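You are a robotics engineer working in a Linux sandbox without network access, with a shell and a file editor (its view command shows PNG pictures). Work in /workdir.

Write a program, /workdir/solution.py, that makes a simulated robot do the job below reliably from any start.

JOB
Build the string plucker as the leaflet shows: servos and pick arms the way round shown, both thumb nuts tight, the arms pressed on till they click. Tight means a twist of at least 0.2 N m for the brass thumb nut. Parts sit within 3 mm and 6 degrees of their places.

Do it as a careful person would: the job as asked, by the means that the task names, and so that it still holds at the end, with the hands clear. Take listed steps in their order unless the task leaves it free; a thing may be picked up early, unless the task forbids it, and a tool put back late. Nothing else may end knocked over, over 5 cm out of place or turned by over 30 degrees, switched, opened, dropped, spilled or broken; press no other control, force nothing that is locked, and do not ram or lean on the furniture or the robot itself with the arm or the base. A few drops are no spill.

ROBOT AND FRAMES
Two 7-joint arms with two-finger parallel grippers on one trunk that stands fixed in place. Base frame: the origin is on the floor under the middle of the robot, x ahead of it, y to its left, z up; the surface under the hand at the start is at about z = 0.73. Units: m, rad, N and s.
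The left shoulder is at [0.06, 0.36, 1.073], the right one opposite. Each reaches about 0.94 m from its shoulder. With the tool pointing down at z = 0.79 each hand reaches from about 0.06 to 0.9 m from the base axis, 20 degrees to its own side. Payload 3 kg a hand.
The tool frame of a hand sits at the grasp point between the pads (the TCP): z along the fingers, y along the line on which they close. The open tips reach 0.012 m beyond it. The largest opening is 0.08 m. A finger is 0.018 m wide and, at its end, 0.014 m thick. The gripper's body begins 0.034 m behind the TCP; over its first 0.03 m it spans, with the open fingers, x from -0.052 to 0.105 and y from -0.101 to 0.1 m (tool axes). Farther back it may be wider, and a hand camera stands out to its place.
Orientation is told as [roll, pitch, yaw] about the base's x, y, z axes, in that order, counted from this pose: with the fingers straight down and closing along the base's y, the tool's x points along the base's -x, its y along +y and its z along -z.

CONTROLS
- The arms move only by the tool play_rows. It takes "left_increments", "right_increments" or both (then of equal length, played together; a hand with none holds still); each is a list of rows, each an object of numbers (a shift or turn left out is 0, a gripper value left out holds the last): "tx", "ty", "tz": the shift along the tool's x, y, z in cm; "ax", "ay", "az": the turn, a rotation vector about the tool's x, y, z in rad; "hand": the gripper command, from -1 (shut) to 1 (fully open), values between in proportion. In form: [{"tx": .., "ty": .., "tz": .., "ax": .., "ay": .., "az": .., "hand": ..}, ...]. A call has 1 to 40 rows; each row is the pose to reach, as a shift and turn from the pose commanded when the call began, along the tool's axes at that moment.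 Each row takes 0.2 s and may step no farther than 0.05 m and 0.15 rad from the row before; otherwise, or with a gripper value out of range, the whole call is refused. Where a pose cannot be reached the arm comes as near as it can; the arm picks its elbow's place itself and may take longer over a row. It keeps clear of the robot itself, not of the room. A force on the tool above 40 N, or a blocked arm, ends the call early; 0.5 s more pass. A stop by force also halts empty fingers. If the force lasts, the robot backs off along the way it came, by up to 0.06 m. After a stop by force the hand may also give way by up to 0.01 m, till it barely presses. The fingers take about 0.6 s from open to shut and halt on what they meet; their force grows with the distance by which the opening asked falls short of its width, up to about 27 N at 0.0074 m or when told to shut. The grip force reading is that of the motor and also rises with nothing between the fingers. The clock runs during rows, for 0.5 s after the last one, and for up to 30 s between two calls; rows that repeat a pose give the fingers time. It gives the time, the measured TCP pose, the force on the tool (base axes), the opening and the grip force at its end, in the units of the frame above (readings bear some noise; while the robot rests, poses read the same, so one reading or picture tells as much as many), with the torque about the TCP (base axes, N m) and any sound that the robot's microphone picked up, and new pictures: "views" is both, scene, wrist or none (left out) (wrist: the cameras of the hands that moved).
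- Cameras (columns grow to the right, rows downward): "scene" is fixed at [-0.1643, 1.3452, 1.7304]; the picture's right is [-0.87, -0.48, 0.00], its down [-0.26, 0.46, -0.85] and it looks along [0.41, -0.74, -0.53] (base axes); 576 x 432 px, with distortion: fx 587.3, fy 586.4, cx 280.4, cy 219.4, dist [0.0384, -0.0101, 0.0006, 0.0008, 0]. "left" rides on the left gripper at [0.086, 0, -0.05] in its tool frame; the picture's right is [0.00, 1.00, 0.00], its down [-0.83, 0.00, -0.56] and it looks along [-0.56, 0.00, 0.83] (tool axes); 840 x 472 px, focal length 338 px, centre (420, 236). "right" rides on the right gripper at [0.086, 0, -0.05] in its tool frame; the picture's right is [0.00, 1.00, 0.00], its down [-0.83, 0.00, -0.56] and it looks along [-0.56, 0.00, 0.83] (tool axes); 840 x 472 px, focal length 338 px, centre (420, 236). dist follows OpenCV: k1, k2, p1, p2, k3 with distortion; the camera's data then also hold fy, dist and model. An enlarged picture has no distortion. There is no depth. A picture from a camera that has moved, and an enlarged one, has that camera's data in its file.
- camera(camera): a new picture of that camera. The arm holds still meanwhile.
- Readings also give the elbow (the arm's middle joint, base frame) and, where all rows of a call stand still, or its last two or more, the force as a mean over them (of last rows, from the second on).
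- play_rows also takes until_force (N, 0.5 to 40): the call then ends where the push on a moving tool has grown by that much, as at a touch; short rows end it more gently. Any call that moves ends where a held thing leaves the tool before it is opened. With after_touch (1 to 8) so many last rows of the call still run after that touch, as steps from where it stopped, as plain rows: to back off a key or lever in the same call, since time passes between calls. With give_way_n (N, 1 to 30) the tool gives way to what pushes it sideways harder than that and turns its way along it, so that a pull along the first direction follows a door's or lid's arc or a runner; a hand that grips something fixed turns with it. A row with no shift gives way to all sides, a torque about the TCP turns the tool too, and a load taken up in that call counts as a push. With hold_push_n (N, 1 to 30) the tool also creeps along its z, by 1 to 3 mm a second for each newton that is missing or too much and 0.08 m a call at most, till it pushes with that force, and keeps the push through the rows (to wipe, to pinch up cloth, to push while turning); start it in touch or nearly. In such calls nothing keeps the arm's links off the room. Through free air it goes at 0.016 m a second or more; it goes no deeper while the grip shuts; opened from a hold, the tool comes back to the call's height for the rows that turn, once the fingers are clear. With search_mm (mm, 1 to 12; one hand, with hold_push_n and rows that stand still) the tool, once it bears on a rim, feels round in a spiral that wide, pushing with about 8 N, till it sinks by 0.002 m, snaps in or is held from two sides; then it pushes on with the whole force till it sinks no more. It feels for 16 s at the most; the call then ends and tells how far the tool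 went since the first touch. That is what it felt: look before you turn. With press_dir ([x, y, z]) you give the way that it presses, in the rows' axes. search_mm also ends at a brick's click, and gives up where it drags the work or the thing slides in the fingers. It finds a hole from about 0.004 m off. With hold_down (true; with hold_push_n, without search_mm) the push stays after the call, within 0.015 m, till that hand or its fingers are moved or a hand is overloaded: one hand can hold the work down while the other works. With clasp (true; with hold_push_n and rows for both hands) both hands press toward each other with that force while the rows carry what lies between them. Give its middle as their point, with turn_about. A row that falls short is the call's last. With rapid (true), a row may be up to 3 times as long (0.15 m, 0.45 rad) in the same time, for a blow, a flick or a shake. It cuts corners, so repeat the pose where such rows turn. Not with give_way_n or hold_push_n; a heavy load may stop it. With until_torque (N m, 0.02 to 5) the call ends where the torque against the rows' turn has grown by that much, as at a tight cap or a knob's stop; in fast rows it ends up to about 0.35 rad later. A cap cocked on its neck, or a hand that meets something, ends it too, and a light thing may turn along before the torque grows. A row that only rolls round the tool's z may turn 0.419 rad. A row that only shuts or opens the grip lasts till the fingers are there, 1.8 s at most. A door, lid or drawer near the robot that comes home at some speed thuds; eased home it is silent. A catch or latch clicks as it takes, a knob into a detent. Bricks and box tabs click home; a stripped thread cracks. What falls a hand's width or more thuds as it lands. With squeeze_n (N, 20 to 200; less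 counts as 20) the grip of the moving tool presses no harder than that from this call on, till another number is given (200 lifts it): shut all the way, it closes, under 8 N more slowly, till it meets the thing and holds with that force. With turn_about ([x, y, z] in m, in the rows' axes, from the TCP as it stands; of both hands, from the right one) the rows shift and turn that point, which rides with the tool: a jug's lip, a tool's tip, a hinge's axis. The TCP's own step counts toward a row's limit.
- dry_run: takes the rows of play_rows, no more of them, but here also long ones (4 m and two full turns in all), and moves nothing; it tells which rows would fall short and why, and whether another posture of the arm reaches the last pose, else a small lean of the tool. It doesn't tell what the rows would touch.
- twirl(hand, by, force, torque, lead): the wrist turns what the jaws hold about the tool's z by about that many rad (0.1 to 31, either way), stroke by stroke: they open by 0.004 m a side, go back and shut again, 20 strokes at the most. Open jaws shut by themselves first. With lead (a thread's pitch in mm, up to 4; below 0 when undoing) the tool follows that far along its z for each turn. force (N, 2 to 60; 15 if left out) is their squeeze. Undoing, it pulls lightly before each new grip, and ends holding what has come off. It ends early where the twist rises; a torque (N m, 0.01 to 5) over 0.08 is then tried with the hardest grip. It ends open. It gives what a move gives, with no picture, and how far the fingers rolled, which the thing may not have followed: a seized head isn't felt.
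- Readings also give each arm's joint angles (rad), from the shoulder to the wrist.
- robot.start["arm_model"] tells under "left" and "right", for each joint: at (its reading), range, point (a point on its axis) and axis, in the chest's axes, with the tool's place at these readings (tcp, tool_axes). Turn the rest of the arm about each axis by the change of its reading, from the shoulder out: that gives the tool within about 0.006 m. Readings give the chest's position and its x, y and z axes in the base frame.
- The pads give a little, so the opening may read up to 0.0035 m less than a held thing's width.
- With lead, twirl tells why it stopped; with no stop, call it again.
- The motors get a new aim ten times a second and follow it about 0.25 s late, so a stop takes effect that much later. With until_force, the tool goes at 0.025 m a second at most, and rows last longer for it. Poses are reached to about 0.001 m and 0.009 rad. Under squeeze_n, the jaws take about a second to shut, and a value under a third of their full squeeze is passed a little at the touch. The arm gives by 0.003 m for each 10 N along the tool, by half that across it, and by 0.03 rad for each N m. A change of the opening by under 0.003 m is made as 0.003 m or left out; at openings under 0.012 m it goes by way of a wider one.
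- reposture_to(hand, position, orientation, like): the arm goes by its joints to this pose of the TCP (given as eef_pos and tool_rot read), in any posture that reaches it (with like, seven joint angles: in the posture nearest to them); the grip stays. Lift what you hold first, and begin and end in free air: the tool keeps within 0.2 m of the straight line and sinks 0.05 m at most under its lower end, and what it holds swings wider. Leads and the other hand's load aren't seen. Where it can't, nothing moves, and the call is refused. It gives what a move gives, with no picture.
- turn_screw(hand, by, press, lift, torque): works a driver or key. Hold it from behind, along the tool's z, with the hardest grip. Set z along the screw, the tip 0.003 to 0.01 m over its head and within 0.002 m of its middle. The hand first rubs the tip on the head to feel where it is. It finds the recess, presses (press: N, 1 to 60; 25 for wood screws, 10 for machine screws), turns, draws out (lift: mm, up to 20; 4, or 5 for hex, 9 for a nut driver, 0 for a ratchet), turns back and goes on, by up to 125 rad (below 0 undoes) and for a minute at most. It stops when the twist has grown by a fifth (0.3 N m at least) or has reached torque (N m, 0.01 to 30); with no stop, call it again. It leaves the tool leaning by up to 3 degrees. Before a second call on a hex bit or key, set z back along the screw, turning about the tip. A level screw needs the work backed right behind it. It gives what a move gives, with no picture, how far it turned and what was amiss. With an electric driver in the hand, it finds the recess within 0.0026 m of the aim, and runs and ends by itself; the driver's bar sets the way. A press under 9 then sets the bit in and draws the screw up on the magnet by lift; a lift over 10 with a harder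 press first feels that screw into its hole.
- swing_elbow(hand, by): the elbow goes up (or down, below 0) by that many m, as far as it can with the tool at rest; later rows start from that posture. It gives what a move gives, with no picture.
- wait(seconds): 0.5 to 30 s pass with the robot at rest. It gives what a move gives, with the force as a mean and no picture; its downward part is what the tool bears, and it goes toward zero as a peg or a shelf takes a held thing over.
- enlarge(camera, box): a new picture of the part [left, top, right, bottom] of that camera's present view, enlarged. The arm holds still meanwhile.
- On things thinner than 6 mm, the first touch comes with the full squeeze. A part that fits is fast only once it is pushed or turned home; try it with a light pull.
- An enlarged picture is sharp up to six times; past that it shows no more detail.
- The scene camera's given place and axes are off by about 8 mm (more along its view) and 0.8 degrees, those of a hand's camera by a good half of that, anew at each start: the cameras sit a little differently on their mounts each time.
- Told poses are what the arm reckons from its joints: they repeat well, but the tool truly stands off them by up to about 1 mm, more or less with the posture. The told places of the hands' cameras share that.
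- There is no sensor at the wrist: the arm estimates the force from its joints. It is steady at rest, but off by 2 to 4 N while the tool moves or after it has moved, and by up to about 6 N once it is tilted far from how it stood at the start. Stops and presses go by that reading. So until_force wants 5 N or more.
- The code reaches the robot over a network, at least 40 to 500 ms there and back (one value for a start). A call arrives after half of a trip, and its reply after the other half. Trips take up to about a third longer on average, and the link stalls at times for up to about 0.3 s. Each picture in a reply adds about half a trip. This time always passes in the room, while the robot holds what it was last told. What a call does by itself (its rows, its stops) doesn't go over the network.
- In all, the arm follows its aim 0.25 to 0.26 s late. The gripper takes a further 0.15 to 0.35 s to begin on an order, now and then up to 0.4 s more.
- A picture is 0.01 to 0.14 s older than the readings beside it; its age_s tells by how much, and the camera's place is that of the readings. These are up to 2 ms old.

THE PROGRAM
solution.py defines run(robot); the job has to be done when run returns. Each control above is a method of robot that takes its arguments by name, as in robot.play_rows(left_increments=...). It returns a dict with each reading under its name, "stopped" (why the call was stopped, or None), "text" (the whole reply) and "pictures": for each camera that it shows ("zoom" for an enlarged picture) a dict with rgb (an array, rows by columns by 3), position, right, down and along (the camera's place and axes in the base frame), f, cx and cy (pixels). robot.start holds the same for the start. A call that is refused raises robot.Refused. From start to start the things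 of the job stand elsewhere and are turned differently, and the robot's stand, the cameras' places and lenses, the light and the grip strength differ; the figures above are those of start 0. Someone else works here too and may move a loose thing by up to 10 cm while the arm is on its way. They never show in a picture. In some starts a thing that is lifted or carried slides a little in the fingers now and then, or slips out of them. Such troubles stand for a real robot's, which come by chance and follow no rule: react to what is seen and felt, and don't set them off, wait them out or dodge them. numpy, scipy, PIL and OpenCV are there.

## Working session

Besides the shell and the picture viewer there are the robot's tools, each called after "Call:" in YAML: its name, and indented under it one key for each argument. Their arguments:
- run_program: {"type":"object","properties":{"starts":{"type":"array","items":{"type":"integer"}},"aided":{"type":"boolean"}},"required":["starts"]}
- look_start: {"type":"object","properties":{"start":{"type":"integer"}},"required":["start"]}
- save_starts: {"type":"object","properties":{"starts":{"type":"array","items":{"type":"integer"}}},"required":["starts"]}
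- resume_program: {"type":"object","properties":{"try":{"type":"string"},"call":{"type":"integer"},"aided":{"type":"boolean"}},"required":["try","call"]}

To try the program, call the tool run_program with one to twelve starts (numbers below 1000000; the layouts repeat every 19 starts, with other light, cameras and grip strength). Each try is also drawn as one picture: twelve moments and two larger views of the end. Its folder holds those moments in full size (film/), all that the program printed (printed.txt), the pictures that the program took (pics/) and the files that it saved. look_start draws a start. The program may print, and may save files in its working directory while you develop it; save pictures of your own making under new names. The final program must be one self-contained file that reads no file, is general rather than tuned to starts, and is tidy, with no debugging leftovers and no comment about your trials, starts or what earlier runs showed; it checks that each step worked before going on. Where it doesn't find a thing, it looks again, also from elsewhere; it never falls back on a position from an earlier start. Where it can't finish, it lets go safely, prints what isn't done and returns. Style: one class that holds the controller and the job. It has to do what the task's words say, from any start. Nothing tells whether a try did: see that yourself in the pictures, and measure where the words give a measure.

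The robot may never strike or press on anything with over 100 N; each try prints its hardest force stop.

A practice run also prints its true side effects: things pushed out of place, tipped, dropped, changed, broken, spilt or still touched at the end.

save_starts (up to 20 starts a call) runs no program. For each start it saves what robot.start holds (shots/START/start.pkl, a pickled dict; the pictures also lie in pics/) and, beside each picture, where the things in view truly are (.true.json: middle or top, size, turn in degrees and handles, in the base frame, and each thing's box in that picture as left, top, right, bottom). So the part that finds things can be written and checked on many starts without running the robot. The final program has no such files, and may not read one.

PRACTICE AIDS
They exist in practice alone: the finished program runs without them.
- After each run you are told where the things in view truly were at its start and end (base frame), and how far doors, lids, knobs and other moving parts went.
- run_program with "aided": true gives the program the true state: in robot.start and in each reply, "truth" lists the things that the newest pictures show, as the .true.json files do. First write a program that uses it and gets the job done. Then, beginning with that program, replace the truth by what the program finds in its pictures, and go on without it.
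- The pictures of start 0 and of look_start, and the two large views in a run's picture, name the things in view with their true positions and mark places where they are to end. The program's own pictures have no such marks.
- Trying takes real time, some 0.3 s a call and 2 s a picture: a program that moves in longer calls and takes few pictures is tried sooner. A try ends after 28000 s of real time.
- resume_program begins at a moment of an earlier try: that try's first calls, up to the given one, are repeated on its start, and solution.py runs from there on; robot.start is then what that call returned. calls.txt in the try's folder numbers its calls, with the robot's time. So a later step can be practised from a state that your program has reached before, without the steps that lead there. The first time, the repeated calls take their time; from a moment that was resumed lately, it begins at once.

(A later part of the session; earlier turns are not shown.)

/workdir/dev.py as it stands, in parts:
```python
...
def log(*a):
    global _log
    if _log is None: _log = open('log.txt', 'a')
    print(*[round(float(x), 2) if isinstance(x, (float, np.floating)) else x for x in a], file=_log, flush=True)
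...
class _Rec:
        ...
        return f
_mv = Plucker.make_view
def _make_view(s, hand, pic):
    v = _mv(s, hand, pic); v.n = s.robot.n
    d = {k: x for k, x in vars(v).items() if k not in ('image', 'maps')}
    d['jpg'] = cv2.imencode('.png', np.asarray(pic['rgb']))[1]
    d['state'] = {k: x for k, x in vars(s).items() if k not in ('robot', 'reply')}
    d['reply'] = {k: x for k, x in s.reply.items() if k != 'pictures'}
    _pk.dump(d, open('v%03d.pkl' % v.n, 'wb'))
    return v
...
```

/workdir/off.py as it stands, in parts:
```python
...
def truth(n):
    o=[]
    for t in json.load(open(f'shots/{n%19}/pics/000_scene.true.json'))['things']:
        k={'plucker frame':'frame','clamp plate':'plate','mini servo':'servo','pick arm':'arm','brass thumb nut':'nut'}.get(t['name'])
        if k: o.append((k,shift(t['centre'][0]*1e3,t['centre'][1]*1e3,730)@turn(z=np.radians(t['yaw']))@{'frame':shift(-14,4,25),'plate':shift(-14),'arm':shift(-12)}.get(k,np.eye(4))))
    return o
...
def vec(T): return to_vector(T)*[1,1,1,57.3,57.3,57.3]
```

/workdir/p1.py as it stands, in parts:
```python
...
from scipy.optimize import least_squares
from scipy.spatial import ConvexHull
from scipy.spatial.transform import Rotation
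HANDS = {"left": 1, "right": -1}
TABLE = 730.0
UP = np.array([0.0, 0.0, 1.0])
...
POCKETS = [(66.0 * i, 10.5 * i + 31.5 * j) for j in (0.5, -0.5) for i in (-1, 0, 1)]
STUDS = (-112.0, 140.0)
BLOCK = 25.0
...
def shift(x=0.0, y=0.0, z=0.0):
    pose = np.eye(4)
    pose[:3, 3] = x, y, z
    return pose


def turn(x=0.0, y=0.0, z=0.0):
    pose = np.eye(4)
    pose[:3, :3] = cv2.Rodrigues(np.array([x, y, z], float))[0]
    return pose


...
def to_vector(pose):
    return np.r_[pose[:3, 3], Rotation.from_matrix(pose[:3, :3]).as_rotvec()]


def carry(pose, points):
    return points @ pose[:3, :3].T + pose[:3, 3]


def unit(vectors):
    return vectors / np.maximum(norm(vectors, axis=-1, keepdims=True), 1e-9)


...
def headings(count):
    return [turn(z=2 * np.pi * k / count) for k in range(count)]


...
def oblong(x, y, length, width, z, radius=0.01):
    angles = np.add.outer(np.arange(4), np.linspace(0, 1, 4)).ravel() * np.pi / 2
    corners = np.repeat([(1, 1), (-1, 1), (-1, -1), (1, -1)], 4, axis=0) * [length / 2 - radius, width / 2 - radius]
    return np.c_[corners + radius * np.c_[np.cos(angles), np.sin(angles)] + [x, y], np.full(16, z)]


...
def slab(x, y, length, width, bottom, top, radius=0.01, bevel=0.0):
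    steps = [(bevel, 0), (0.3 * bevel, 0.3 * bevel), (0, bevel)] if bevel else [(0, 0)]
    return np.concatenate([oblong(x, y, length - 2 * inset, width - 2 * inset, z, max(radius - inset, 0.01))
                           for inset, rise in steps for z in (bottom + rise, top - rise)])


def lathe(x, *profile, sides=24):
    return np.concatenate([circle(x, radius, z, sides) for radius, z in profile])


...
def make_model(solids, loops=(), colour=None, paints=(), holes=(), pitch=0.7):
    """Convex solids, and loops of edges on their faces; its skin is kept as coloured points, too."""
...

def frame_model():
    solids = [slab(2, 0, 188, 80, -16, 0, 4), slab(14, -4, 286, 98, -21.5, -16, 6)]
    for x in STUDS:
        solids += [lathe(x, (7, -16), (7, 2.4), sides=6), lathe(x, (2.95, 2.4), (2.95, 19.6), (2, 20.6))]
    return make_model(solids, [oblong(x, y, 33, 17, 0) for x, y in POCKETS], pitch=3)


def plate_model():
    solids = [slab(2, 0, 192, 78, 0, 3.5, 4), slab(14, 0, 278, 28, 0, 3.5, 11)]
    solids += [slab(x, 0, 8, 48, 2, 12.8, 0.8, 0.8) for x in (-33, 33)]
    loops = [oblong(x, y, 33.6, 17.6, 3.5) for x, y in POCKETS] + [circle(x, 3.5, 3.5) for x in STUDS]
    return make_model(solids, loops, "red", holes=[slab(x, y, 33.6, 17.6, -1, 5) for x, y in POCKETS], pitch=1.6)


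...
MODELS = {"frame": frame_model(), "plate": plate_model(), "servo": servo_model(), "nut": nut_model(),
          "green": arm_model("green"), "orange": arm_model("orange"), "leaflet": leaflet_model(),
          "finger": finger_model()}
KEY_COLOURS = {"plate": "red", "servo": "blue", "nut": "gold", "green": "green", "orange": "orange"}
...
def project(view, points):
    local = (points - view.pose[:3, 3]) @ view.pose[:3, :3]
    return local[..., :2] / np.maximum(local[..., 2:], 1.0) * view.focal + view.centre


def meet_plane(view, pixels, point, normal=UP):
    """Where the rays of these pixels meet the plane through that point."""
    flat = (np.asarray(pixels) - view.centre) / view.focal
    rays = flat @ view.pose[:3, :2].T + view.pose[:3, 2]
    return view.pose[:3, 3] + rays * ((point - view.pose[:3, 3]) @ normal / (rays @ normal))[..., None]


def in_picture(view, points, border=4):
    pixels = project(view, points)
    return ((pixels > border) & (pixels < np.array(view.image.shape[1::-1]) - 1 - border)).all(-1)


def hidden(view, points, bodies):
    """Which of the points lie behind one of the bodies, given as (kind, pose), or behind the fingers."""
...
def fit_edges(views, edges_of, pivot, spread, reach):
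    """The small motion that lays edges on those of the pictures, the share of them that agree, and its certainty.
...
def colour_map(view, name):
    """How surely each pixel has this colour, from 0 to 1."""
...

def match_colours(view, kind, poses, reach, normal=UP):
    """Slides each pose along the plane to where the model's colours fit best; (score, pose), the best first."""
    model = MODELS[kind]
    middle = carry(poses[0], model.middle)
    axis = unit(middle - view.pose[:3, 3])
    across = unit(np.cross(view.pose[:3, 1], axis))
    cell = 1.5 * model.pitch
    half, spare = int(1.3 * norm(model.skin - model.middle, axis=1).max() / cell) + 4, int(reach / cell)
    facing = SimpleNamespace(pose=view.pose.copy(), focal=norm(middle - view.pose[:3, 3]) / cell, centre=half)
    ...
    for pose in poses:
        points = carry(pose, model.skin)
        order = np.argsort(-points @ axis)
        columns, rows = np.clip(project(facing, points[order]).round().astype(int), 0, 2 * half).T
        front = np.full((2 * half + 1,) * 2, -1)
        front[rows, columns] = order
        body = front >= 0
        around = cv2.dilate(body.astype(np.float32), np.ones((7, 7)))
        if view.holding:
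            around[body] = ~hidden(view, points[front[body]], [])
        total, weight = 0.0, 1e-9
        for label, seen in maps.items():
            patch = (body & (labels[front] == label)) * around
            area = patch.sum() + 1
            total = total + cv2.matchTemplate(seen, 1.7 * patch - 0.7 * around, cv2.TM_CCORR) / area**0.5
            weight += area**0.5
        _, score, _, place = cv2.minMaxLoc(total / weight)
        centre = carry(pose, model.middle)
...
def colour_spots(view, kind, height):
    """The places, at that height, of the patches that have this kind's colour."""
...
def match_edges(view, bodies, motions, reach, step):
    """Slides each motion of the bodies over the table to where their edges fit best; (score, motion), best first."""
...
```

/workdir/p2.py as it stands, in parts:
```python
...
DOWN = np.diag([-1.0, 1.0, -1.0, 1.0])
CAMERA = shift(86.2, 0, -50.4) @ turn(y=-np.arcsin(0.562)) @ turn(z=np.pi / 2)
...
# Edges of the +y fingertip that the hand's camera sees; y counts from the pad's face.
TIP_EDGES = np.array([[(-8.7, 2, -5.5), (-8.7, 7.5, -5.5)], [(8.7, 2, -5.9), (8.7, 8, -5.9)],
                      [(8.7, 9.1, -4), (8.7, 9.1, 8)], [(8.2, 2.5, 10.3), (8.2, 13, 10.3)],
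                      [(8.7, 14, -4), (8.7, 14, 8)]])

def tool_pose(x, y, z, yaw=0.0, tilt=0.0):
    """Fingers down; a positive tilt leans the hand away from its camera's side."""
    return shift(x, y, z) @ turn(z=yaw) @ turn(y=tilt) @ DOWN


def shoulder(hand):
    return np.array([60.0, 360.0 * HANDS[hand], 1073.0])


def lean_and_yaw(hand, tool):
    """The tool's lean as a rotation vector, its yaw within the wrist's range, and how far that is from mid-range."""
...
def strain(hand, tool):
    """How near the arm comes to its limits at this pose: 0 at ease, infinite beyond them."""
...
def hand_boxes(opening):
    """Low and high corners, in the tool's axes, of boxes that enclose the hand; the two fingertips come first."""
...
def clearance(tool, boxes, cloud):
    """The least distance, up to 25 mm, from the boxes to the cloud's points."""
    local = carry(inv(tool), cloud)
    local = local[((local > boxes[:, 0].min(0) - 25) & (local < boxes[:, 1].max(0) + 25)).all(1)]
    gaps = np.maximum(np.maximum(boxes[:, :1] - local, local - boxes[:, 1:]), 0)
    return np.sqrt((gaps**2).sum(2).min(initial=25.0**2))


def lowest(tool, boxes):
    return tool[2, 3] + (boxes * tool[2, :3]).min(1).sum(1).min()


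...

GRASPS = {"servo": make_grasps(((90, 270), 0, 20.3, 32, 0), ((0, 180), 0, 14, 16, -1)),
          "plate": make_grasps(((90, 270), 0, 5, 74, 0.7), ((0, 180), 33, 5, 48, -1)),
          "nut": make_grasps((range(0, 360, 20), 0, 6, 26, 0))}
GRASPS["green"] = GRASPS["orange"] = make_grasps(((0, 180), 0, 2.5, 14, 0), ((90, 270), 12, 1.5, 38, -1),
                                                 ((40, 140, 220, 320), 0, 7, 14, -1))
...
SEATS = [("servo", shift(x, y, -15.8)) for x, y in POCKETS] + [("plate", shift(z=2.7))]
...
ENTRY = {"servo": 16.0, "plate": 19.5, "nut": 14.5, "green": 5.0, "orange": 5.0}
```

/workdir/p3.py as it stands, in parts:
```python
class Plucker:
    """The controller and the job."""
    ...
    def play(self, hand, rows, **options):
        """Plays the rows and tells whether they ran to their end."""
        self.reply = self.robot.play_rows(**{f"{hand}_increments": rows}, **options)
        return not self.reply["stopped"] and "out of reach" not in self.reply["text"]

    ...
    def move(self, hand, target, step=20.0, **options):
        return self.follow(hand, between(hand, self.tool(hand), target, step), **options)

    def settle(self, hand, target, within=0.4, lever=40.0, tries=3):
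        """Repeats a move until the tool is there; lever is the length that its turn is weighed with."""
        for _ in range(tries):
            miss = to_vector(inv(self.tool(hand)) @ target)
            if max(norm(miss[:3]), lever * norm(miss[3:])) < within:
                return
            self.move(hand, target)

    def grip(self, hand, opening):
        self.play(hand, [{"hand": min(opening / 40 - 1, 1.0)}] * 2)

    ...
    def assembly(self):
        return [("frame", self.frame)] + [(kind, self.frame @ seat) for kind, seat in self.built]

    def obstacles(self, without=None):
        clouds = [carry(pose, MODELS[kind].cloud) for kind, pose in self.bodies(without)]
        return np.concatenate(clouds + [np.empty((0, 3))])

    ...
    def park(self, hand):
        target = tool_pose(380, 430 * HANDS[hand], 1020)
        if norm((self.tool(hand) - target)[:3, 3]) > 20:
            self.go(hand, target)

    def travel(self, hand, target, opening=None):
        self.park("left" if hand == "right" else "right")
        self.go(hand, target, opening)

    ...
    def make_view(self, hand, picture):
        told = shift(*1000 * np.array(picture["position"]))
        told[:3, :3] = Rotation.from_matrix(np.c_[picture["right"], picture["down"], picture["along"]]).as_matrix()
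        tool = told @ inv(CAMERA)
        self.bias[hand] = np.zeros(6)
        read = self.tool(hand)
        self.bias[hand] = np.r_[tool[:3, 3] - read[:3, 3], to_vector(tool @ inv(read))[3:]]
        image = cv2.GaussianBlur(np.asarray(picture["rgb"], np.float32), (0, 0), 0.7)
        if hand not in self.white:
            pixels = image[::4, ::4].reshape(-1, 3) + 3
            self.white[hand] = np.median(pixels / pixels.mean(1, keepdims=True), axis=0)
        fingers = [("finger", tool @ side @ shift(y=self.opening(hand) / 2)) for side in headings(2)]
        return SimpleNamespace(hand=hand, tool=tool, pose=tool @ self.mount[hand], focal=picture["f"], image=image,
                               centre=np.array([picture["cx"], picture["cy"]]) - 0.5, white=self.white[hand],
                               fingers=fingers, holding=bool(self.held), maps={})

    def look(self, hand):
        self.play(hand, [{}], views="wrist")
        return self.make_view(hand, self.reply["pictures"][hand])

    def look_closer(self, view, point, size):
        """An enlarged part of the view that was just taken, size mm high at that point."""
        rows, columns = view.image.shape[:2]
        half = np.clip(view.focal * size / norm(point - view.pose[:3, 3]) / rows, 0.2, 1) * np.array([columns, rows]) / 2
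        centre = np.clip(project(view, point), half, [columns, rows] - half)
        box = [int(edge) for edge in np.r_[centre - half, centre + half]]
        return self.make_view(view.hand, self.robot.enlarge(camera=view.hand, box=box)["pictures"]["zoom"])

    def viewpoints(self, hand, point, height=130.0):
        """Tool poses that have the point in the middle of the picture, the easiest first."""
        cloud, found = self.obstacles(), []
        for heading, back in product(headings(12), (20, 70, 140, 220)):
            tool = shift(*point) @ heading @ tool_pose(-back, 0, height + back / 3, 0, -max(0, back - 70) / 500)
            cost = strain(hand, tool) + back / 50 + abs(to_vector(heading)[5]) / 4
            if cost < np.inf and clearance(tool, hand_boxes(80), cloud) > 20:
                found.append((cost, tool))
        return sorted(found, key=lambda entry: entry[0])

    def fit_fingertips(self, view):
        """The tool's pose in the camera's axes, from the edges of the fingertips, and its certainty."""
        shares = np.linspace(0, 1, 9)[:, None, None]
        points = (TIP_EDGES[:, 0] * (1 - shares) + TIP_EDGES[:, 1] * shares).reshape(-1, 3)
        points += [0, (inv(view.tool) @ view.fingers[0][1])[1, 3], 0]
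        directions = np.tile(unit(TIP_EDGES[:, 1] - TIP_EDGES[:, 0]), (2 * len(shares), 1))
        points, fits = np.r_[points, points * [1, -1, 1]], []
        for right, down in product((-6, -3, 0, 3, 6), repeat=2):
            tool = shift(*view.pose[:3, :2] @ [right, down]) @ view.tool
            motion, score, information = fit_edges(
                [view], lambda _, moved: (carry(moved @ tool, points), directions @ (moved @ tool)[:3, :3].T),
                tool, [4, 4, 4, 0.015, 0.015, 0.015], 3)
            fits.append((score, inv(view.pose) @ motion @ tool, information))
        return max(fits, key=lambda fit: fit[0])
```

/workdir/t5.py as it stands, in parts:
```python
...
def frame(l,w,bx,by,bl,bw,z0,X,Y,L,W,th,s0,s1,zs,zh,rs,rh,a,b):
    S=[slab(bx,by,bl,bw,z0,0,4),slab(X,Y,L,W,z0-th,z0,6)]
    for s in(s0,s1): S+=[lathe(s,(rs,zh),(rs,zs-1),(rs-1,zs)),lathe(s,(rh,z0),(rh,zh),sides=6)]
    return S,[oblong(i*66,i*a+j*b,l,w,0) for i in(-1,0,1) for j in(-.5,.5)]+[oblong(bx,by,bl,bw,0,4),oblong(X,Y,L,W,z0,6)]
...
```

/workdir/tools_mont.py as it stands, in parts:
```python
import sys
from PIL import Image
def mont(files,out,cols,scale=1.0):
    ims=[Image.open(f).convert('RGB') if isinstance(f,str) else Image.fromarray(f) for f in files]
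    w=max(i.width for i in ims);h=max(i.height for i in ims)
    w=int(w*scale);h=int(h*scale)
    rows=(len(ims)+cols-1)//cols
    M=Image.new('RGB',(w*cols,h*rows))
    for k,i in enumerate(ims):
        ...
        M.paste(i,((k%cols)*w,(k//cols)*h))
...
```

View /workdir/v/a.png

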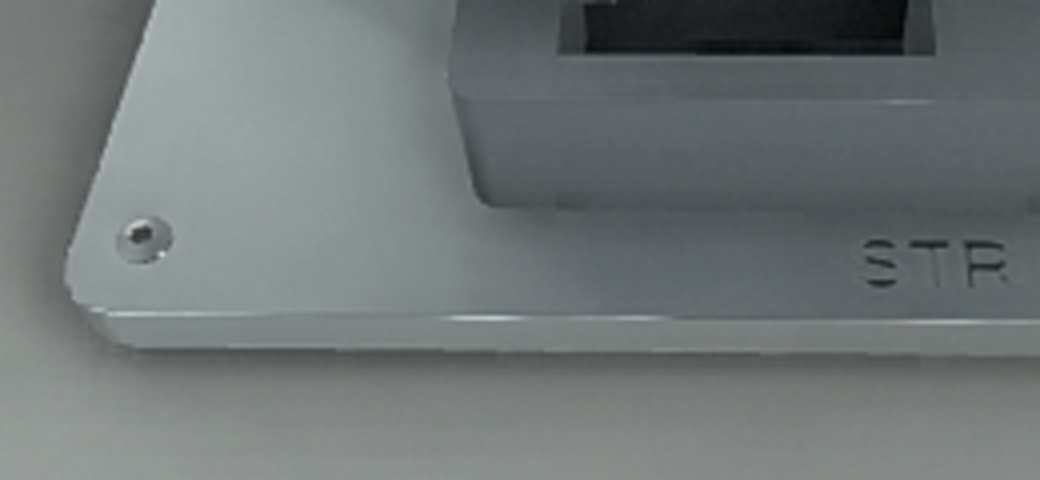

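```bash
cd /workdir && python - <<'EOF'
s=open('p1.py').read()
i=s.index('def frame_model'); j=s.index('def plate_model')
s=s[:i]+'''def frame_model():
    solids = [slab(2, 0, 188, 80, -16.1, 0, 4), slab(14, -3, 286.2, 98.1, -22, -16.1, 6)]
    for x in STUDS:
        solids += [lathe(x, (6.9, -16.1), (6.9, 2.6), sides=6), lathe(x, (3, 2.6), (3, 19.6), (2, 20.6))]
    loops = [oblong(x, y, 32.8, 16.8, 0) for x, y in POCKETS]
    return make_model(solids, loops + [oblong(2, 0, 188, 80, 0, 4), oblong(14, -3, 286.2, 98.1, -16.1, 6)], pitch=3)


'''+s[j:]
s=s.replace("def match_colours(view, kind, poses, reach, normal=UP):","def match_colours(view, kind, poses, reach, normal=UP, blockers=None):")
s=s.replace('''        if view.holding:
            around[body] = ~hidden(view, points[front[body]], [])''','''        if blockers is not None:
            around[body] = ~hidden(view, points[front[body]], blockers)''')
open('p1.py','w').write(s)
s=open('p2.py').read()
i=s.index('TIP_EDGES ='); j=s.index('def tool_pose')
s=s[:i]+'''TIP_EDGES = np.array([[(-8.7, 2, -5.2), (-8.7, 7.5, -5.2)], [(8.7, 2, -5.15), (8.7, 8, -5.15)],
                      [(8.7, 9.45, -4), (8.7, 9.45, 8)], [(8.2, 2.5, 10.45), (8.2, 13, 10.45)],
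                      [(8.7, 14.35, -4), (8.7, 14.35, 8)]])


'''+s[j:]
s=s.replace("((90, 270), 0, 20.3, 32, 0)","((90, 270), 0, 20.3, 32, 0.4)").replace("((0, 180), 0, 2.5, 14, 0)","((0, 180), 0, 2.5, 14, 0.4)")
open('p2.py','w').write(s)
s=open('p3.py').read()
s=s.replace("fingers=fingers, holding=bool(self.held), maps={})","fingers=fingers, opening=self.opening(hand), maps={})")
i=s.index('    def look_closer'); j=s.index('    def viewpoints')
s=s[:i]+'''    def look_closer(self, hand, point, zoom):
        self.play(hand, [{}])
        picture = self.robot.start["pictures"][hand]
        whole = SimpleNamespace(pose=self.tool(hand) @ self.mount[hand], focal=picture["f"],
                                centre=np.array([picture["cx"], picture["cy"]]))
        size = np.array(np.shape(picture["rgb"])[1::-1])
        half = size / zoom / 2
        centre = np.clip(project(whole, point), half, size - half)
        box = [int(edge) for edge in np.r_[centre - half, centre + half]]
        return self.make_view(hand, self.robot.enlarge(camera=hand, box=box)["pictures"]["zoom"])

'''+s[j:]
s=s[:s.index('    def fit_fingertips')]
open('p3.py','w').write(s)
EOF
cat > p4.py <<'EOF'
    def remount(self, hand, correction, views):
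        self.mount[hand] = correction @ self.mount[hand]
        for view in views:
            view.pose = view.tool @ self.mount[view.hand]

    def find_fingertips(self, hand, views, leeway):
        """Corrects where the camera sits on the hand, so that it sees the fingertips where they are."""
        own = [SimpleNamespace(**{**vars(view), "pose": self.mount[hand]}) for view in views if view.hand == hand][-3:]
        shares = np.linspace(0, 1, 9)[:, None, None]
        points = (TIP_EDGES[:, 0] * (1 - shares) + TIP_EDGES[:, 1] * shares).reshape(-1, 3)
        directions = np.tile(unit(TIP_EDGES[:, 1] - TIP_EDGES[:, 0]), (2 * len(shares), 1))

        def fit(guess):
            def edges_of(view, motion):
                tip, pose = points + [0, view.opening / 2, 0], motion @ guess
                return carry(pose, np.r_[tip, tip * [1, -1, 1]]), directions @ pose[:3, :3].T

            motion, score, _ = fit_edges(own, edges_of, guess, [4, 4, 4, 1e-4, 1e-4, 0.006], 3)
            return score, motion @ guess

        guesses = [shift(*CAMERA[:3, :3] @ np.multiply(steps, (4, 4, 9))) for steps in product(leeway, repeat=3)]
        self.remount(hand, inv(max(map(fit, guesses), key=lambda result: result[0])[1]), views)

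    def level_camera(self, hand, views):
        """Corrects how the camera is turned on the hand, so that it sees the frame lie level."""
        errors, used = [], []
        for _, tool in self.viewpoints(hand, self.frame[:3, 3]):
            if len(errors) < 2 and len(used) < 4 and all(tool[:3, 0] @ other < 0.7 for other in used):
                used.append(tool[:3, 0])
                self.travel(hand, tool)
                views.append(self.look(hand))
                score, pose = self.search_assembly(views[-1], [np.eye(4)], 15, 0.02)
                if score > 0.65:
                    errors.append(np.cross(pose[:3, 2], UP) @ tool[:3, :3])
        if errors:
            self.remount(hand, turn(*np.mean(errors, axis=0)), views)
            self.find_fingertips(hand, views, [0])
            self.track_assembly([views[-1]])

    def search_assembly(self, view, motions, reach, tilt=0.004):
        """The frame's best pose near those that the motions give, after its score."""
        bare = SimpleNamespace(**{**vars(view), "fingers": []})
        best = (0.0, self.frame)
        for share, motion in match_edges(bare, self.assembly(), motions, reach, 22)[:4]:
            for width in (6, 2):
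                bodies = [(kind, motion @ pose) for kind, pose in self.assembly()]
                step, score, _ = fit_bodies([view], bodies, self.load(view), motion @ self.frame,
                                            [9, 9, 3, tilt, tilt, 0.1], width)
                motion = step @ motion
            if share > 0.3 and score > best[0]:
                best = (score, motion @ self.frame)
        return best

    def track_assembly(self, views):
        """Fits the frame anew where it is thought to be, and tells whether it is still there."""
        level = shift(*self.frame[:3, 3]) @ turn(z=np.arctan2(self.frame[1, 0], self.frame[0, 0]))
        bodies = [(kind, level @ inv(self.frame) @ pose) for kind, pose in self.assembly()]
        fits = [fit_bodies(views, bodies, self.load(views[0]), level, [4, 4, 1.5, 0.003, 0.003, 0.04], reach)[:2]
                for reach in (2, 5)]
        motion, score = max(fits, key=lambda fit: fit[1])
        if score > 0.6:
            self.frame = motion @ level
        return score > 0.6

    def find_frame(self, views):
        known, best = self.frame, (0.68, self.frame)
        for view in views:
            middle = meet_plane(view, view.centre, (TABLE + BLOCK) * UP)
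            if middle[0] < 900 and best[0] < 0.85:
                self.frame = shift(*middle)
                turns = [self.frame @ heading @ inv(self.frame) for heading in headings(90)]
                best = max(best, self.search_assembly(view, turns, 200), key=lambda result: result[0])
        self.frame = best[1]
        return self.frame is not known

    def find_leaflet(self, views):
        guesses = [shift(900, 0, TABLE) @ turn(z=yaw) for yaw in np.linspace(-0.2, 0.2, 21)]
        best = 0.2
        for view in views:
            if meet_plane(view, view.centre, TABLE * UP)[0] > 700:
                bare = SimpleNamespace(**{**vars(view), "fingers": []})
                share, pose = match_edges(bare, [("leaflet", np.eye(4))], guesses, 250, 18)[0]
                motion, score, _ = fit_bodies([view], [("leaflet", pose)], [], pose, [9, 9, 1, 0.005, 0.005, 0.1], 6)
                if score > 0.6 and share * score > best:
                    best, self.leaflet = share * score, motion @ pose
        return self.leaflet is not None

    def neighbours(self, view, point):
        """The bodies that may hide something at that point from the view."""
        ray = point + unit(view.pose[:3, 3] - point) * np.array([[20], [45]])
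        return [(kind, pose) for kind, pose in self.bodies()
                if norm(carry(pose, MODELS[kind].middle) - point) > 16
                and norm(carry(pose, MODELS[kind].cloud[::8])[:, None] - ray, axis=2).min() < 30] + self.load(view)

    def identify(self, view, kind, spot):
        """The part of this kind that shows at the spot, or None."""
        model = MODELS[kind]
        guesses = [shift(*spot) @ heading @ shift(*-model.middle)
                   for heading in headings({"nut": 1, "plate": 60}.get(kind, 24))]
        colours, pose = match_colours(view, kind, guesses, 70 if kind == "plate" else 25)[0]
        if colours < 0.25:
            return None
        middle = shift(*carry(pose, model.middle))
        blockers = self.neighbours(view, middle[:3, 3])
        yaws = {"nut": 0, "plate": 0.025}.get(kind, 0.1) * np.arange(-2, 3)
        guesses = [middle @ turn(z=yaw) @ inv(middle) @ pose for yaw in set(yaws)]
        pose = match_colours(view, kind, guesses, 12, UP, blockers)[0][1]
        spread = [3, 3, 0.6, 0.003, 0.003, 1e-4 if kind == "nut" else 0.15]
        motion, edges, _ = fit_bodies([view], [(kind, pose)], blockers, middle, spread, 2.5 * model.pitch + 1)
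        colours = match_colours(view, kind, [motion @ pose], 2, UP, blockers)[0][0]
        if colours < 0.35 or edges < 0.3:
            return None
        return SimpleNamespace(kind=kind, pose=motion @ pose, score=(colours + edges) / 2, view=view, misses=0)

    def note_parts(self, view):
        """Brings the list of loose parts up to date with what the view shows."""
        fixed = self.bodies()[len(self.loose):] + self.load(view)
        eye, seen = view.pose[:3, 3], []
        for kind in KEY_COLOURS:
            middle, apart = MODELS[kind].middle, 70 if kind == "plate" else 15
            taken = [carry(pose, middle) for other, pose in fixed if other == kind]
            for spot in colour_spots(view, kind, TABLE + middle[2]) if self.wanted(kind) else []:
                if (not 250 < spot[0] < 1020 or abs(spot[1]) > 620 or hidden(view, spot[None], fixed)[0]
                        or any(norm(np.cross(unit(spot - eye), place - eye)) < apart + 5 for place in taken)):
                    continue
                new = self.identify(view, kind, spot)
                if new:
                    taken.append(carry(new.pose, middle))
                    part = next((old for old in self.loose
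                                 if old.kind == kind and norm(carry(old.pose, middle) - taken[-1]) < apart), new)
                    if part is new:
                        self.loose.append(new)
                    elif new.score > min(part.score, 0.7):
                        part.pose, part.score, part.view = new.pose, new.score, view
                    seen.append(id(part))
        self.loose = [part for part in self.loose if id(part) in seen or not self.is_gone(view, part)]

    def is_gone(self, view, part):
        """Whether the part's place is in plain sight and shows nothing of its colour."""
        points = carry(part.pose, MODELS[part.kind].cloud[::max(1, len(MODELS[part.kind].cloud) // 150)])
        if not in_picture(view, points).all() or hidden(view, points, self.bodies(part) + self.load(view)).mean() > 0.1:
            return False
        columns, rows = project(view, points).astype(int).T
        return (norm(points[0] - view.pose[:3, 3]) < 300
                and colour_map(view, KEY_COLOURS[part.kind])[rows, columns].mean() < 0.02)

    def wanted(self, kind):
        return sum(other == kind for other, _ in SEATS) - sum(other == kind for other, _ in self.built)

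    def survey(self, viewpoints):
        views = []
        for hand, *place in viewpoints:
            self.travel(hand, tool_pose(*place), 80)
            views.append(self.look(hand))
        return views

    def get_bearings(self):
        """Calibrates the hands' cameras and finds the frame, the leaflet and the loose parts."""
        views = []
        for viewpoints in self.VIEWPOINTS:
            fresh = self.survey(viewpoints)
            views += fresh
            for hand in HANDS:
                self.find_fingertips(hand, views, [-1, 0, 1])
            if self.find_leaflet(fresh) & (self.frame is not None or self.find_frame(fresh)):
                break
        if self.frame is None:
            raise RuntimeError("the frame is nowhere to be seen")
        for hand in reversed(HANDS):
            self.level_camera(hand, views)
        for view in views:
            self.note_parts(view)

    def load(self, view):
        return [(self.held.kind, view.tool @ self.held.pose)] if self.held and self.held.hand == view.hand else []

    def track_load(self, view):
        """Finds how the held part sits in the fingers now."""
        (kind, pose), = self.load(view)
        pads = view.tool @ shift(z=7)
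        guesses = [pads @ turn(y=tilt) @ inv(pads) @ pose for tilt in np.linspace(-0.6, 0.6, 13)]
        guesses = [pose] + [guess for _, guess in match_colours(view, kind, guesses, 10, view.tool[:3, 0], [])[:2]]
        spread = [1.5, 0.7, 1.5, 0.015, 0.05, 1e-4 if kind == "nut" else 0.04]
        fits = [fit_bodies([view], [(kind, guess)], self.assembly(), pads, spread, 2.5) for guess in guesses]
        best = int(np.argmax([fit[1] for fit in fits] - np.array([0, 0.04, 0.04])))
        if fits[best][1] < 0.45:
            raise RuntimeError(f"the {kind} part does not sit in the fingers as it should")
        self.held.pose = inv(view.tool) @ fits[best][0] @ guesses[best]

EOF
cat > p5.py <<'EOF'
    # ------------------------------------------------------------ planning

    def effort(self, hand, grasp, pose, cloud, gap):
        """What speaks against holding a part at this pose so, with the jaws wider by gap; infinite if impossible."""
        tool = pose @ grasp.pose
        cost = strain(hand, tool)
        if cost == np.inf:
            return cost
        boxes = hand_boxes(min(grasp.width + gap, 80))
        room = min(clearance(tool, boxes[:6], cloud), clearance(tool, boxes[6:], cloud) - 2,
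                   lowest(tool, boxes[6:]) - TABLE - 3)
        return cost + grasp.cost + 4 / room if room > 0.8 else np.inf

    def seat_efforts(self, kind, seat, cloud):
        """For each hand and grasp that can mount a part there: (effort, the seat as it is to be turned)."""
        efforts = {}
        for hand, (index, grasp) in product(HANDS, enumerate(GRASPS[kind])):
            if grasp.mounts:
                seats = [seat @ heading for heading in headings(6 if kind == "nut" else 1)]
                options = [(self.effort(hand, grasp, self.frame @ turned, cloud, 3), turned) for turned in seats]
                efforts[hand, index] = min(options, key=lambda option: option[0])
        return {key: option for key, option in efforts.items() if option[0] < np.inf}

    def pick_efforts(self, kind, pose, cloud, keys=None):
        keys = product(HANDS, range(len(GRASPS[kind]))) if keys is None else keys
        efforts = {(hand, index): self.effort(hand, GRASPS[kind][index], pose, cloud, 11) for hand, index in keys}
        return {key: effort for key, effort in efforts.items() if effort < np.inf}

    def free_spots(self, kind, cloud, near):
        """Places on the bare table with room for such a part and the fingers, the handiest first."""
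        grid = np.array(list(product(np.arange(400.0, 800, 20), np.arange(-320.0, 321, 20))))
        room = KDTree(cloud[:, :2]).query(grid)[0] - (150 if kind == "plate" else 40)
        costs = norm(grid - near[:2], axis=1) - 6 * np.minimum(room, 30)
        spots = []
        for index in np.argsort(costs):
            if room[index] > 0 and all(norm(grid[index] - spot) > 70 for spot in spots):
                spots.append(grid[index])
        return spots[:8]

    def plan(self, parts, seat):
        """The easiest way to get one of the parts to its seat: straight there, or else by way of a free spot."""
        kind, plans = parts[0].kind, []
        for by_spot in (False, True):
            for part in parts:
                cloud = self.obstacles(part)
                seats, picks = self.seat_efforts(kind, seat, cloud), self.pick_efforts(kind, part.pose, cloud)
                if by_spot:
                    ways = self.ways_by_spot(part, picks, seats, cloud, carry(self.frame, seat[:3, 3]))
                else:
                    ways = [(picks[key] + seats[key][0], key, seats[key][1], None) for key in picks if key in seats]
                plans += [SimpleNamespace(cost=cost + 5 * part.misses, part=part, hand=hand, grasp=GRASPS[kind][index],
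                                          seat=turned, spot=spot) for cost, (hand, index), turned, spot in ways]
                if by_spot and ways:
                    break
            if any(plan.cost < 9 for plan in plans):
                break
        return min(plans, key=lambda plan: plan.cost, default=None)

    def ways_by_spot(self, part, picks, seats, cloud, goal):
        ways = []
        for place in self.free_spots(part.kind, cloud, np.array([560, (part.pose[1, 3] + goal[1]) / 4])):
            for heading in headings(1 if part.kind == "nut" else 8):
                spot = shift(*place, TABLE) @ heading @ shift(-MODELS[part.kind].middle[0])
                onward = [effort + seats[key][0]
                          for key, effort in self.pick_efforts(part.kind, spot, cloud, seats).items()]
                if onward:
                    drops = self.pick_efforts(part.kind, spot, cloud, sorted(picks, key=picks.get)[:8])
                    ways += [(4 + max(picks[key] + effort, min(onward)) + effort / 10, key, None, spot)
                             for key, effort in drops.items()]
            if any(way[0] < 8 for way in ways):
                break
        return ways

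    # ------------------------------------------------------------ handling

    def choose(self, kind, seat):
        """A plan for the next part of this kind; it looks over the table again if it knows of none."""
        for viewpoints in (*self.VIEWPOINTS, None):
            parts = [part for part in self.loose if part.kind == kind and part.misses < 3]
            parts = sorted(parts, key=lambda part: 0.1 * part.misses - part.score)[:self.wanted(kind)]
            parts = [part for part in parts if part.score > min(0.65, parts[0].score - 0.01)]
            plan = self.plan(parts, seat) if parts else None
            if plan and (plan.part.score > 0.6 or viewpoints is None):
                return plan
            for view in self.survey(viewpoints or []):
                self.note_parts(view)
        raise RuntimeError(f"no {kind} part is within reach")

    def pick(self, plan):
        """Looks at the part from close by and picks it up; False if things are no longer as planned."""
        hand, part, grasp = plan.hand, plan.part, plan.grasp
        planned, opening = part.pose, grasp.width + 10
        self.travel(hand, shift(z=40) @ planned @ grasp.pose, opening)
        view = self.look(hand)
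        part.score = min(part.score, 0.5)
        self.note_parts(view)
        if part.view is not view or part.score < 0.62:
            part.misses += 1
            return False
        moved = to_vector(inv(planned) @ part.pose)
        if (norm(moved[:3]) > 12 or norm(moved[3:]) > 0.3
                or self.effort(hand, grasp, part.pose, self.obstacles(part), 10) == np.inf):
            return False
        target = part.pose @ grasp.pose
        self.move(hand, shift(z=24) @ target)
        self.settle(hand, shift(z=24) @ target, 1.0)
        if not self.move(hand, target, until_force=8):
            raise RuntimeError(f"the fingers did not get down to the {part.kind} part")
        self.settle(hand, target, 0.7, tries=2)
        self.grip(hand, 0)
        if not -3.5 < self.opening(hand) - grasp.width < 1.5:
            part.misses += 1
            self.grip(hand, opening + 4)
            raise RuntimeError(f"the fingers did not get hold of the {part.kind} part")
        pose = inv(self.tool(hand)) @ part.pose
        centred = shift(y=-(pose @ grasp.pose)[1, 3]) @ pose
        self.held = SimpleNamespace(hand=hand, kind=part.kind, pose=centred, grasp=grasp)
        self.loose = [other for other in self.loose if other is not part]
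        self.rise(hand, 20)
        self.check_hold()
        return True

    def rise(self, hand, height):
        self.move(hand, shift(z=height) @ self.tool(hand), 12.0)

    def check_hold(self):
        if self.opening(self.held.hand) < self.held.grasp.width - 5:
            raise RuntimeError(f"the {self.held.kind} part slipped")

    def release(self, gap):
        """Opens the jaws by gap; the part counts as loose until it is found to sit right."""
        held, self.held = self.held, None
        part = SimpleNamespace(kind=held.kind, pose=self.tool(held.hand) @ held.pose, score=1.0, view=None, misses=0)
        self.loose.append(part)
        self.grip(held.hand, held.grasp.width + gap)
        return part

    def put_down(self, spot):
        hand = self.held.hand
        self.travel(hand, shift(z=45) @ spot @ inv(self.held.pose))
        self.check_hold()
        view = self.look(hand)
        self.track_load(view)
        self.note_parts(view)
        target = spot @ inv(self.held.pose)
        self.move(hand, shift(z=-3) @ target, until_force=6)
        self.release(10)
        self.rise(hand, 30)

    def line_up(self, seat):
        """Brings the held part just over its seat, going by pictures that show both."""
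        hand, kind = self.held.hand, self.held.kind

        def over(height):
            return self.frame @ shift(z=ENTRY[kind] + height) @ seat @ inv(self.held.pose)

        self.travel(hand, over(30 if kind in ("servo", "green", "orange") else 14))
        self.check_hold()
        view = self.look(hand)
        self.track_load(view)
        if not self.track_assembly([view]):
            raise RuntimeError("the frame has moved")
        self.move(hand, over(5), 8.0)
        if kind == "plate":
            view = self.look(hand)
        else:
            view = self.look_closer(hand, carry(self.frame @ seat, ENTRY[kind] * UP), 1.8)
        self.track_load(view)
        if not self.track_assembly([view]):
            raise RuntimeError("the frame has moved")
        self.move(hand, over(3))
        self.settle(hand, over(1.5), 0.3, 140 if kind == "plate" else 20, 4)

    def height_over(self, seat):
        return (inv(self.frame @ seat) @ self.tool(self.held.hand) @ self.held.pose)[2, 3]

    def lower(self, hand, depth, force):
        """Goes straight down until that force is felt, by depth at most."""
        return self.move(hand, shift(z=-depth) @ self.tool(hand), 3.0, until_force=force)

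    def feel(self, hand, force, width):
        self.play(hand, [{}] * 4, hold_push_n=force, search_mm=width, press_dir=(-self.tool(hand)[2, :3]).tolist())

EOF
cat > p6.py <<'EOF'
    # ------------------------------------------------------------ the job

    def seat_servo(self, seat):
        hand = self.held.hand
        self.lower(hand, self.height_over(seat) + 3, 7)
        log('  servo at', self.height_over(seat))
        if self.height_over(seat) > 1.5:
            self.feel(hand, 10, 2)
            log('  felt', self.height_over(seat))
        if self.height_over(seat) > 1.5:
            raise RuntimeError("the servo did not go into its pocket")
        return self.release(8)

    def seat_plate(self, seat):
        hand = self.held.hand
        self.lower(hand, self.height_over(seat) + 3, 7)
        log('  plate at', self.height_over(seat))
        if self.height_over(seat) > 9:
            self.feel(hand, 10, 2)
            log('  felt', self.height_over(seat))
        self.look(hand)
        return self.release(6)

    def seat_nut(self, seat):
        hand = self.held.hand
        self.lower(hand, self.height_over(seat) + 3, 7)
        log('  nut at', self.height_over(seat))
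        self.look(hand)
        for k in range(5):
            self.reply = self.robot.twirl(hand=hand, by=6 if k == 0 else 25, force=15, torque=0.3, lead=1)
            log('  twirl', self.height_over(seat), vec(self.tool(hand) @ DOWN), self.reply['time_s'], self.reply['text'][-420:])
            self.look(hand)
            if self.reply['stopped']:
                break
        return self.release(8)

    def seat_arm(self, seat):
        hand = self.held.hand
        self.lower(hand, self.height_over(seat) + 3, 6)
        log('  arm at', self.height_over(seat))
        self.lower(hand, self.height_over(seat) + 10, 28)
        log('  pressed', self.height_over(seat), self.reply[hand + '_wrist_force'], self.reply['text'][-300:])
        return self.release(3)

    def check_seat(self, hand, part, seat):
        self.rise(hand, 35)
        view = self.look(hand)
        self.loose = [other for other in self.loose if other is not part]
        others = self.assembly()
        self.built.append((part.kind, seat))
        self.track_assembly([view])
        pose = self.frame @ seat
        motion, score, _ = fit_bodies([view], [(part.kind, pose)], others, pose, [1, 1, 3, .05, .05, .1], 3)
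        log('  check', score, vec(inv(pose) @ motion @ pose))

    def mount_part(self, kind, seat):
        for _ in range(8):
            plan = self.choose(kind, seat)
            if not self.pick(plan):
                continue
            if plan.spot is not None:
                self.put_down(plan.spot)
                continue
            self.line_up(plan.seat)
            seating = {"servo": self.seat_servo, "plate": self.seat_plate, "nut": self.seat_nut}.get(kind, self.seat_arm)
            return self.check_seat(plan.hand, seating(plan.seat), seat)
        raise RuntimeError("no luck")

    def build(self):
        self.get_bearings()
        for kind, seat in SEATS:
            self.mount_part(kind, seat)
        for hand in HANDS:
            self.park(hand)


def run(robot):
    Plucker(robot).build()
EOF
sed -i 's/from scipy.spatial import ConvexHull/from scipy.spatial import ConvexHull, KDTree/' p1.py
python - <<'EOF'
s=open('/workdir/dev.py').read()
s=s.replace("""    d['state'] = {k: x for k, x in vars(s).items() if k not in ('robot', 'reply')}
""","""    d['state'] = _state(s)
""")
s=s.replace("_mv = Plucker.make_view","""def _state(s):
    d = {k: x for k, x in vars(s).items() if k not in ('robot', 'reply')}
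    d['loose'] = [SimpleNamespace(**{**vars(p), 'view': None}) for p in s.loose]
    return d
_mv = Plucker.make_view""")
s+='''
_scores = []
_fb = fit_bodies
def fit_bodies(*a):
    r = _fb(*a); _scores.append(round(float(r[1]), 2)); return r
def _hook(name, after):
    f = getattr(Plucker, name)
    def g(s, *a, **k):
        del _scores[:]; before = SimpleNamespace(frame=s.frame, held=s.held and s.held.pose, t=_time.process_time())
        try: r = f(s, *a, **k)
        except RuntimeError as e: log('!! #%d' % s.robot.n, name, e, _scores[-4:]); raise
        after(s, before, r, *a); return r
    setattr(Plucker, name, g)
def _p(p): return '%s(%d,%d,%d)%.2f' % (p.kind[0], *vec(p.pose)[[0, 1, 5]], p.score)
_hook('get_bearings', lambda s, b, r: log('bearings cpu', _time.process_time() - b.t, vec(s.frame), s.leaflet is not None and vec(s.leaflet), [vec(m @ inv(CAMERA)) for m in s.mount.values()], *map(_p, s.loose)))
_hook('track_assembly', lambda s, b, r, v: log('  #%d frame' % s.robot.n, _scores, vec(inv(b.frame) @ s.frame)))
_hook('track_load', lambda s, b, r, v: log('  #%d load' % s.robot.n, _scores, vec(s.held.pose @ s.held.grasp.pose), 'op', s.opening(s.held.hand)))
_hook('choose', lambda s, b, r, k, seat: log('#%d t=%d' % (s.robot.n, s.reply['time_s']), len(s.built), _p(r.part), r.hand, 'cost', r.cost, 'w', r.grasp.width, 'tilt', r.grasp.cost / 3, r.spot is not None and vec(r.spot), 'cpu', _time.process_time()))
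_hook('pick', lambda s, b, r, p: log('  #%d pick' % s.robot.n, r, _p(p.part), 'z', p.part.pose[2, 3], r and vec(s.held.pose @ s.held.grasp.pose)))
_hook('line_up', lambda s, b, r, seat: log('  #%d lined' % s.robot.n, vec(inv(s.frame @ seat) @ s.tool(s.held.hand) @ s.held.pose)))
def run(robot):
    try: Plucker(_Rec(robot)).build()
    except Exception: log(_tb.format_exc()); print('CRASH')
'''
open('/workdir/dev.py','w').write(s)
EOF
cat > build.sh <<'EOF'
cat p[1-9].py dev.py "$@" > solution.py && python -c "import ast;ast.parse(open('solution.py').read())"
EOF
cat > t7.py <<'EOF'
from off import *
LF={0:(926,110),1:(976,10),2:(930,-53),3:(1028,74),4:(985,-42),5:(1029,48),6:(933,-47),7:(931,67),8:(933,-106),9:(1030,-56),10:(929,-26),11:(934,15),12:(1030,-105),13:(976,110),14:(926,-40),15:(1020,12),16:(935,-41),17:(985,88),18:(926,-40)}
for n in map(int,sys.argv[1:]):
    T=truth(n); s=Plucker(SimpleNamespace(start={})); s.frame=T[0][1]; s.leaflet=shift(LF[n][0]-91,LF[n][1],730); a=0; o=[]; t=time.time()
    for k,p in T[1:]:
        if k=='arm': k=('green','orange')[a%2]; a+=1
        if k=='nut': p=shift(*p[:3,3])
        s.loose.append(SimpleNamespace(kind=k,pose=p,score=1,view=None,misses=0))
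    for k,seat in SEATS:
        for _ in range(4):
            p=s.plan([q for q in s.loose if q.kind==k],seat)
            if p is None: o.append(k[0].upper()+'-NONE'); break
            o.append('%s%s%.0f%s%s'%(k[0],p.hand[0].upper(),p.cost,'t%.0f'%(p.grasp.cost*19) if p.grasp.cost else '','>' if p.spot is not None else ''))
            if p.spot is None: s.loose=[q for q in s.loose if q is not p.part]; break
            p.part.pose=p.spot
        s.built.append((k,seat))
    print(n,'%.0fs'%(time.time()-t),*o)
EOF
export OPENBLAS_NUM_THREADS=1; (python t7.py $(seq 0 2 18) > /tmp/a0 &  python t7.py $(seq 1 2 18) > /tmp/a1; wait); sort -n /tmp/a0 /tmp/a1
```

```text
0 5s sL1 sL1 sL1 sL1 sL1 sL1 P-NONE nL1 nR1 gL3t11 gL6t20 gL5> gL1 oR4 oR4 oR7> oL3
1 6s sL1 sL1 sL1 sL1 sL1 sL1 P-NONE nR1 nR5> nL1 gR1 gR3 gR6> gL2 oR3 oR3 oR7> oL3
2 6s sL1 sR1 sR2 sL1 sL1 sL2 P-NONE nL1 nR1 gR2 gR2 gR4 oR2 oR4t11 oR7> oR2
3 6s sL1 sL1 sL1 sL5> sL1 sL5t20 S-NONE P-NONE nR1 nL2 gL1 gL2 gR5> gL1 oR3 oR3 oR7t11> oL3
4 5s sR1 sL1 sL1 sL2 sL1 sL1 P-NONE nR1 nL1 gR1 gR1 gR6> gL2 oR2 oR2 oR7t11
5 6s sR1 sR3 sL8t11> sR1 sL2 sL4t11 sL5> sR1 P-NONE nL2 nR1 gR1 gL5> gR1 G-NONE oR2 oR4t11 oR8t20
6 6s sL1 sL2 sL2 sL2t11 sL2 sL5t20 P-NONE nL1 nR1 gR1 gR1 gR2t11 oR2 oR2 oR2
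7 6s sL1 sL1 sL1 sL1 sL2 sL5> sL1 P-NONE nL1 nR1 gL2 gR2 gR2 oR3 oR3 oR3
8 5s sR1 sR1 sR1 sL1 sL2 sL2 P-NONE nL1 nR1 gR1 gR2 gR4 oR2 oR2 oR2
9 5s sL1 sL3t11 sR3t11 sL1 sL2 S-NONE P-NONE nL1 nR1 gL2 gR4 gR2 oR7> oL3 oR6t20 oR6t20
10 6s sL1 sL1 sR2 sL1 sL1 sL2 P-NONE nL1 nR3 gR1 gR2 gR2t11 oR3 oR5t11 oR6> oR2
11 6s sL1 sL1 sR1 sL1 sL1 sL1 P-NONE nL1 nR1 gR2 gR1 gL3 oR3 oR4 oL4
12 7s sR2t11 sR1 sR2 sL2t11 sL6t20 sL5> sR1 P-NONE nL8t20> nL3 nR1 gR3 gR2 gR1 oR6> oR2 oR5t11 oR7t20> oR2
13 8s sL1 sL1 sL1 sL2 sL2 sL4t11 P-NONE nL1 nR1 gL1 gR2 gR9t28> gR1 oR3 oR3 oR8t28> oR3
14 6s sL1 sL1 sR1 sL1 sL1 sL1 P-NONE nL1 nR1 gR2 gR1 gR5> gR1 oR3 oR4 oR6t11> oR2
15 3s sL1 sL1 sR2t11 sL1 sL1 sL5 P-NONE nL1 nR1 gL1 gL3 gR3 oL5 oR3 oR7t20
16 6s sL2 sL1 sL1 sR2 sL1 sL1 P-NONE nR1 nL1 gR1 gR1 gL5t11 oR4 oL4 oR6> oR2
17 6s sL1 sL1 sL1 sL1 sL1 sL1 P-NONE nL1 nR1 gL2 gL5 gL5> gL1 oL2 oL3 oR6> oL2
18 6s sR1 sL2 sL2 sL3 sL3 sL5> sR1 P-NONE nR1 nR1 gR2 gL5t11 gR8t20 oR2 oR2 oR3
```

```bash
cd /workdir && cat > t8.py <<'EOF'
from off import *
exec([l for l in open('t7.py') if l.startswith('LF')][0])
def spare(hand,tool):
    w=tool[:3,3]-207*tool[:3,2]-shoulder(hand); w-=88*unit(w-tool[:3,2]*(w@tool[:3,2])); return 719.4-norm(w)
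for n in range(19):
    s=Plucker(SimpleNamespace(start={})); s.leaflet=shift(LF[n][0]-91,LF[n][1],730)
    for k,p in truth(n)[1:]:
        k='green' if k=='arm' else k; c=carry(p,MODELS[k].middle); h='left' if c[1]>0 else 'right'; d=norm((c-shoulder(h))[:2])
        if d>835:
            print(n,k,vec(p)[[0,1,5]].round(),int(d),[(int(spare(h,p@g.pose)),g.width,round(g.cost/3,2),int(np.degrees(lean_and_yaw(h,p@g.pose)[2])),int(clearance(p@g.pose,hand_boxes(g.width+10),s.obstacles())),int(lowest(p@g.pose,hand_boxes(20)[6:])-730)) for g in sorted(GRASPS[k],key=lambda g:-spare(h,p@g.pose))[:3]])
EOF
python t8.py
```

```text
3 plate [871. 104. -91.] 853 [(35, 74, 0.8, -115, 25, 10), (29, 74, 0.65, -115, 25, 20), (19, 74, 0.5, -116, 25, 30)]
3 servo [922. 367. 149.] 861 [(21, 16, 0.8, -172, 25, 19), (13, 16, 0.65, -171, 25, 29), (2, 16, 0.5, -170, 25, 39)]
4 plate [822.  24. -93.] 835 [(51, 74, 0.8, -109, 25, 10), (45, 74, 0.65, -110, 25, 20), (34, 74, 0.5, -111, 25, 30)]
5 plate [873.  49. -89.] 873 [(15, 74, 0.8, -108, 25, 10), (9, 74, 0.65, -109, 25, 20), (-1, 74, 0.5, -110, 25, 30)]
5 green [ 929. -217.   92.] 882 [(4, 38, 0.8, 125, 7, 6), (0, 38, 0.65, 125, 7, 17), (-9, 14, 0.8, -174, 25, 12)]
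9 plate [875. -26. -90.] 877 [(5, 74, 0.8, 108, 25, 10), (-1, 74, 0.65, 109, 25, 20), (-12, 74, 0.5, 109, 25, 30)]
9 servo [ 913.  219. -124.] 864 [(24, 32, 0.8, -164, 25, 25), (17, 32, 0.65, -163, 25, 35), (5, 32, 0.5, -162, 25, 45)]
9 green [ 892. -329.  -24.] 843 [(53, 14, 0.8, 151, 25, 12), (48, 14, 0.8, 103, 25, 7), (48, 14, 0.65, 151, 25, 22)]
12 plate [875. -76. -90.] 860 [(22, 74, 0.8, 111, 25, 10), (17, 74, 0.65, 112, 25, 20), (6, 74, 0.5, 113, 25, 30)]
13 green [846. -35. 153.] 842 [(36, 14, 0.8, 123, 25, 12), (32, 14, 0.65, 123, 25, 22), (28, 38, 0.8, -177, 0, 6)]
15 plate [858.  -1. -86.] 872 [(11, 74, 0.8, 110, 25, 10), (5, 74, 0.65, 111, 25, 20), (-5, 74, 0.5, 112, 25, 30)]
15 green [ 884. -255.   -1.] 842 [(53, 14, 0.8, 124, 25, 7), (49, 14, 0.65, 125, 25, 18), (48, 14, 0.8, 173, 25, 12)]
```

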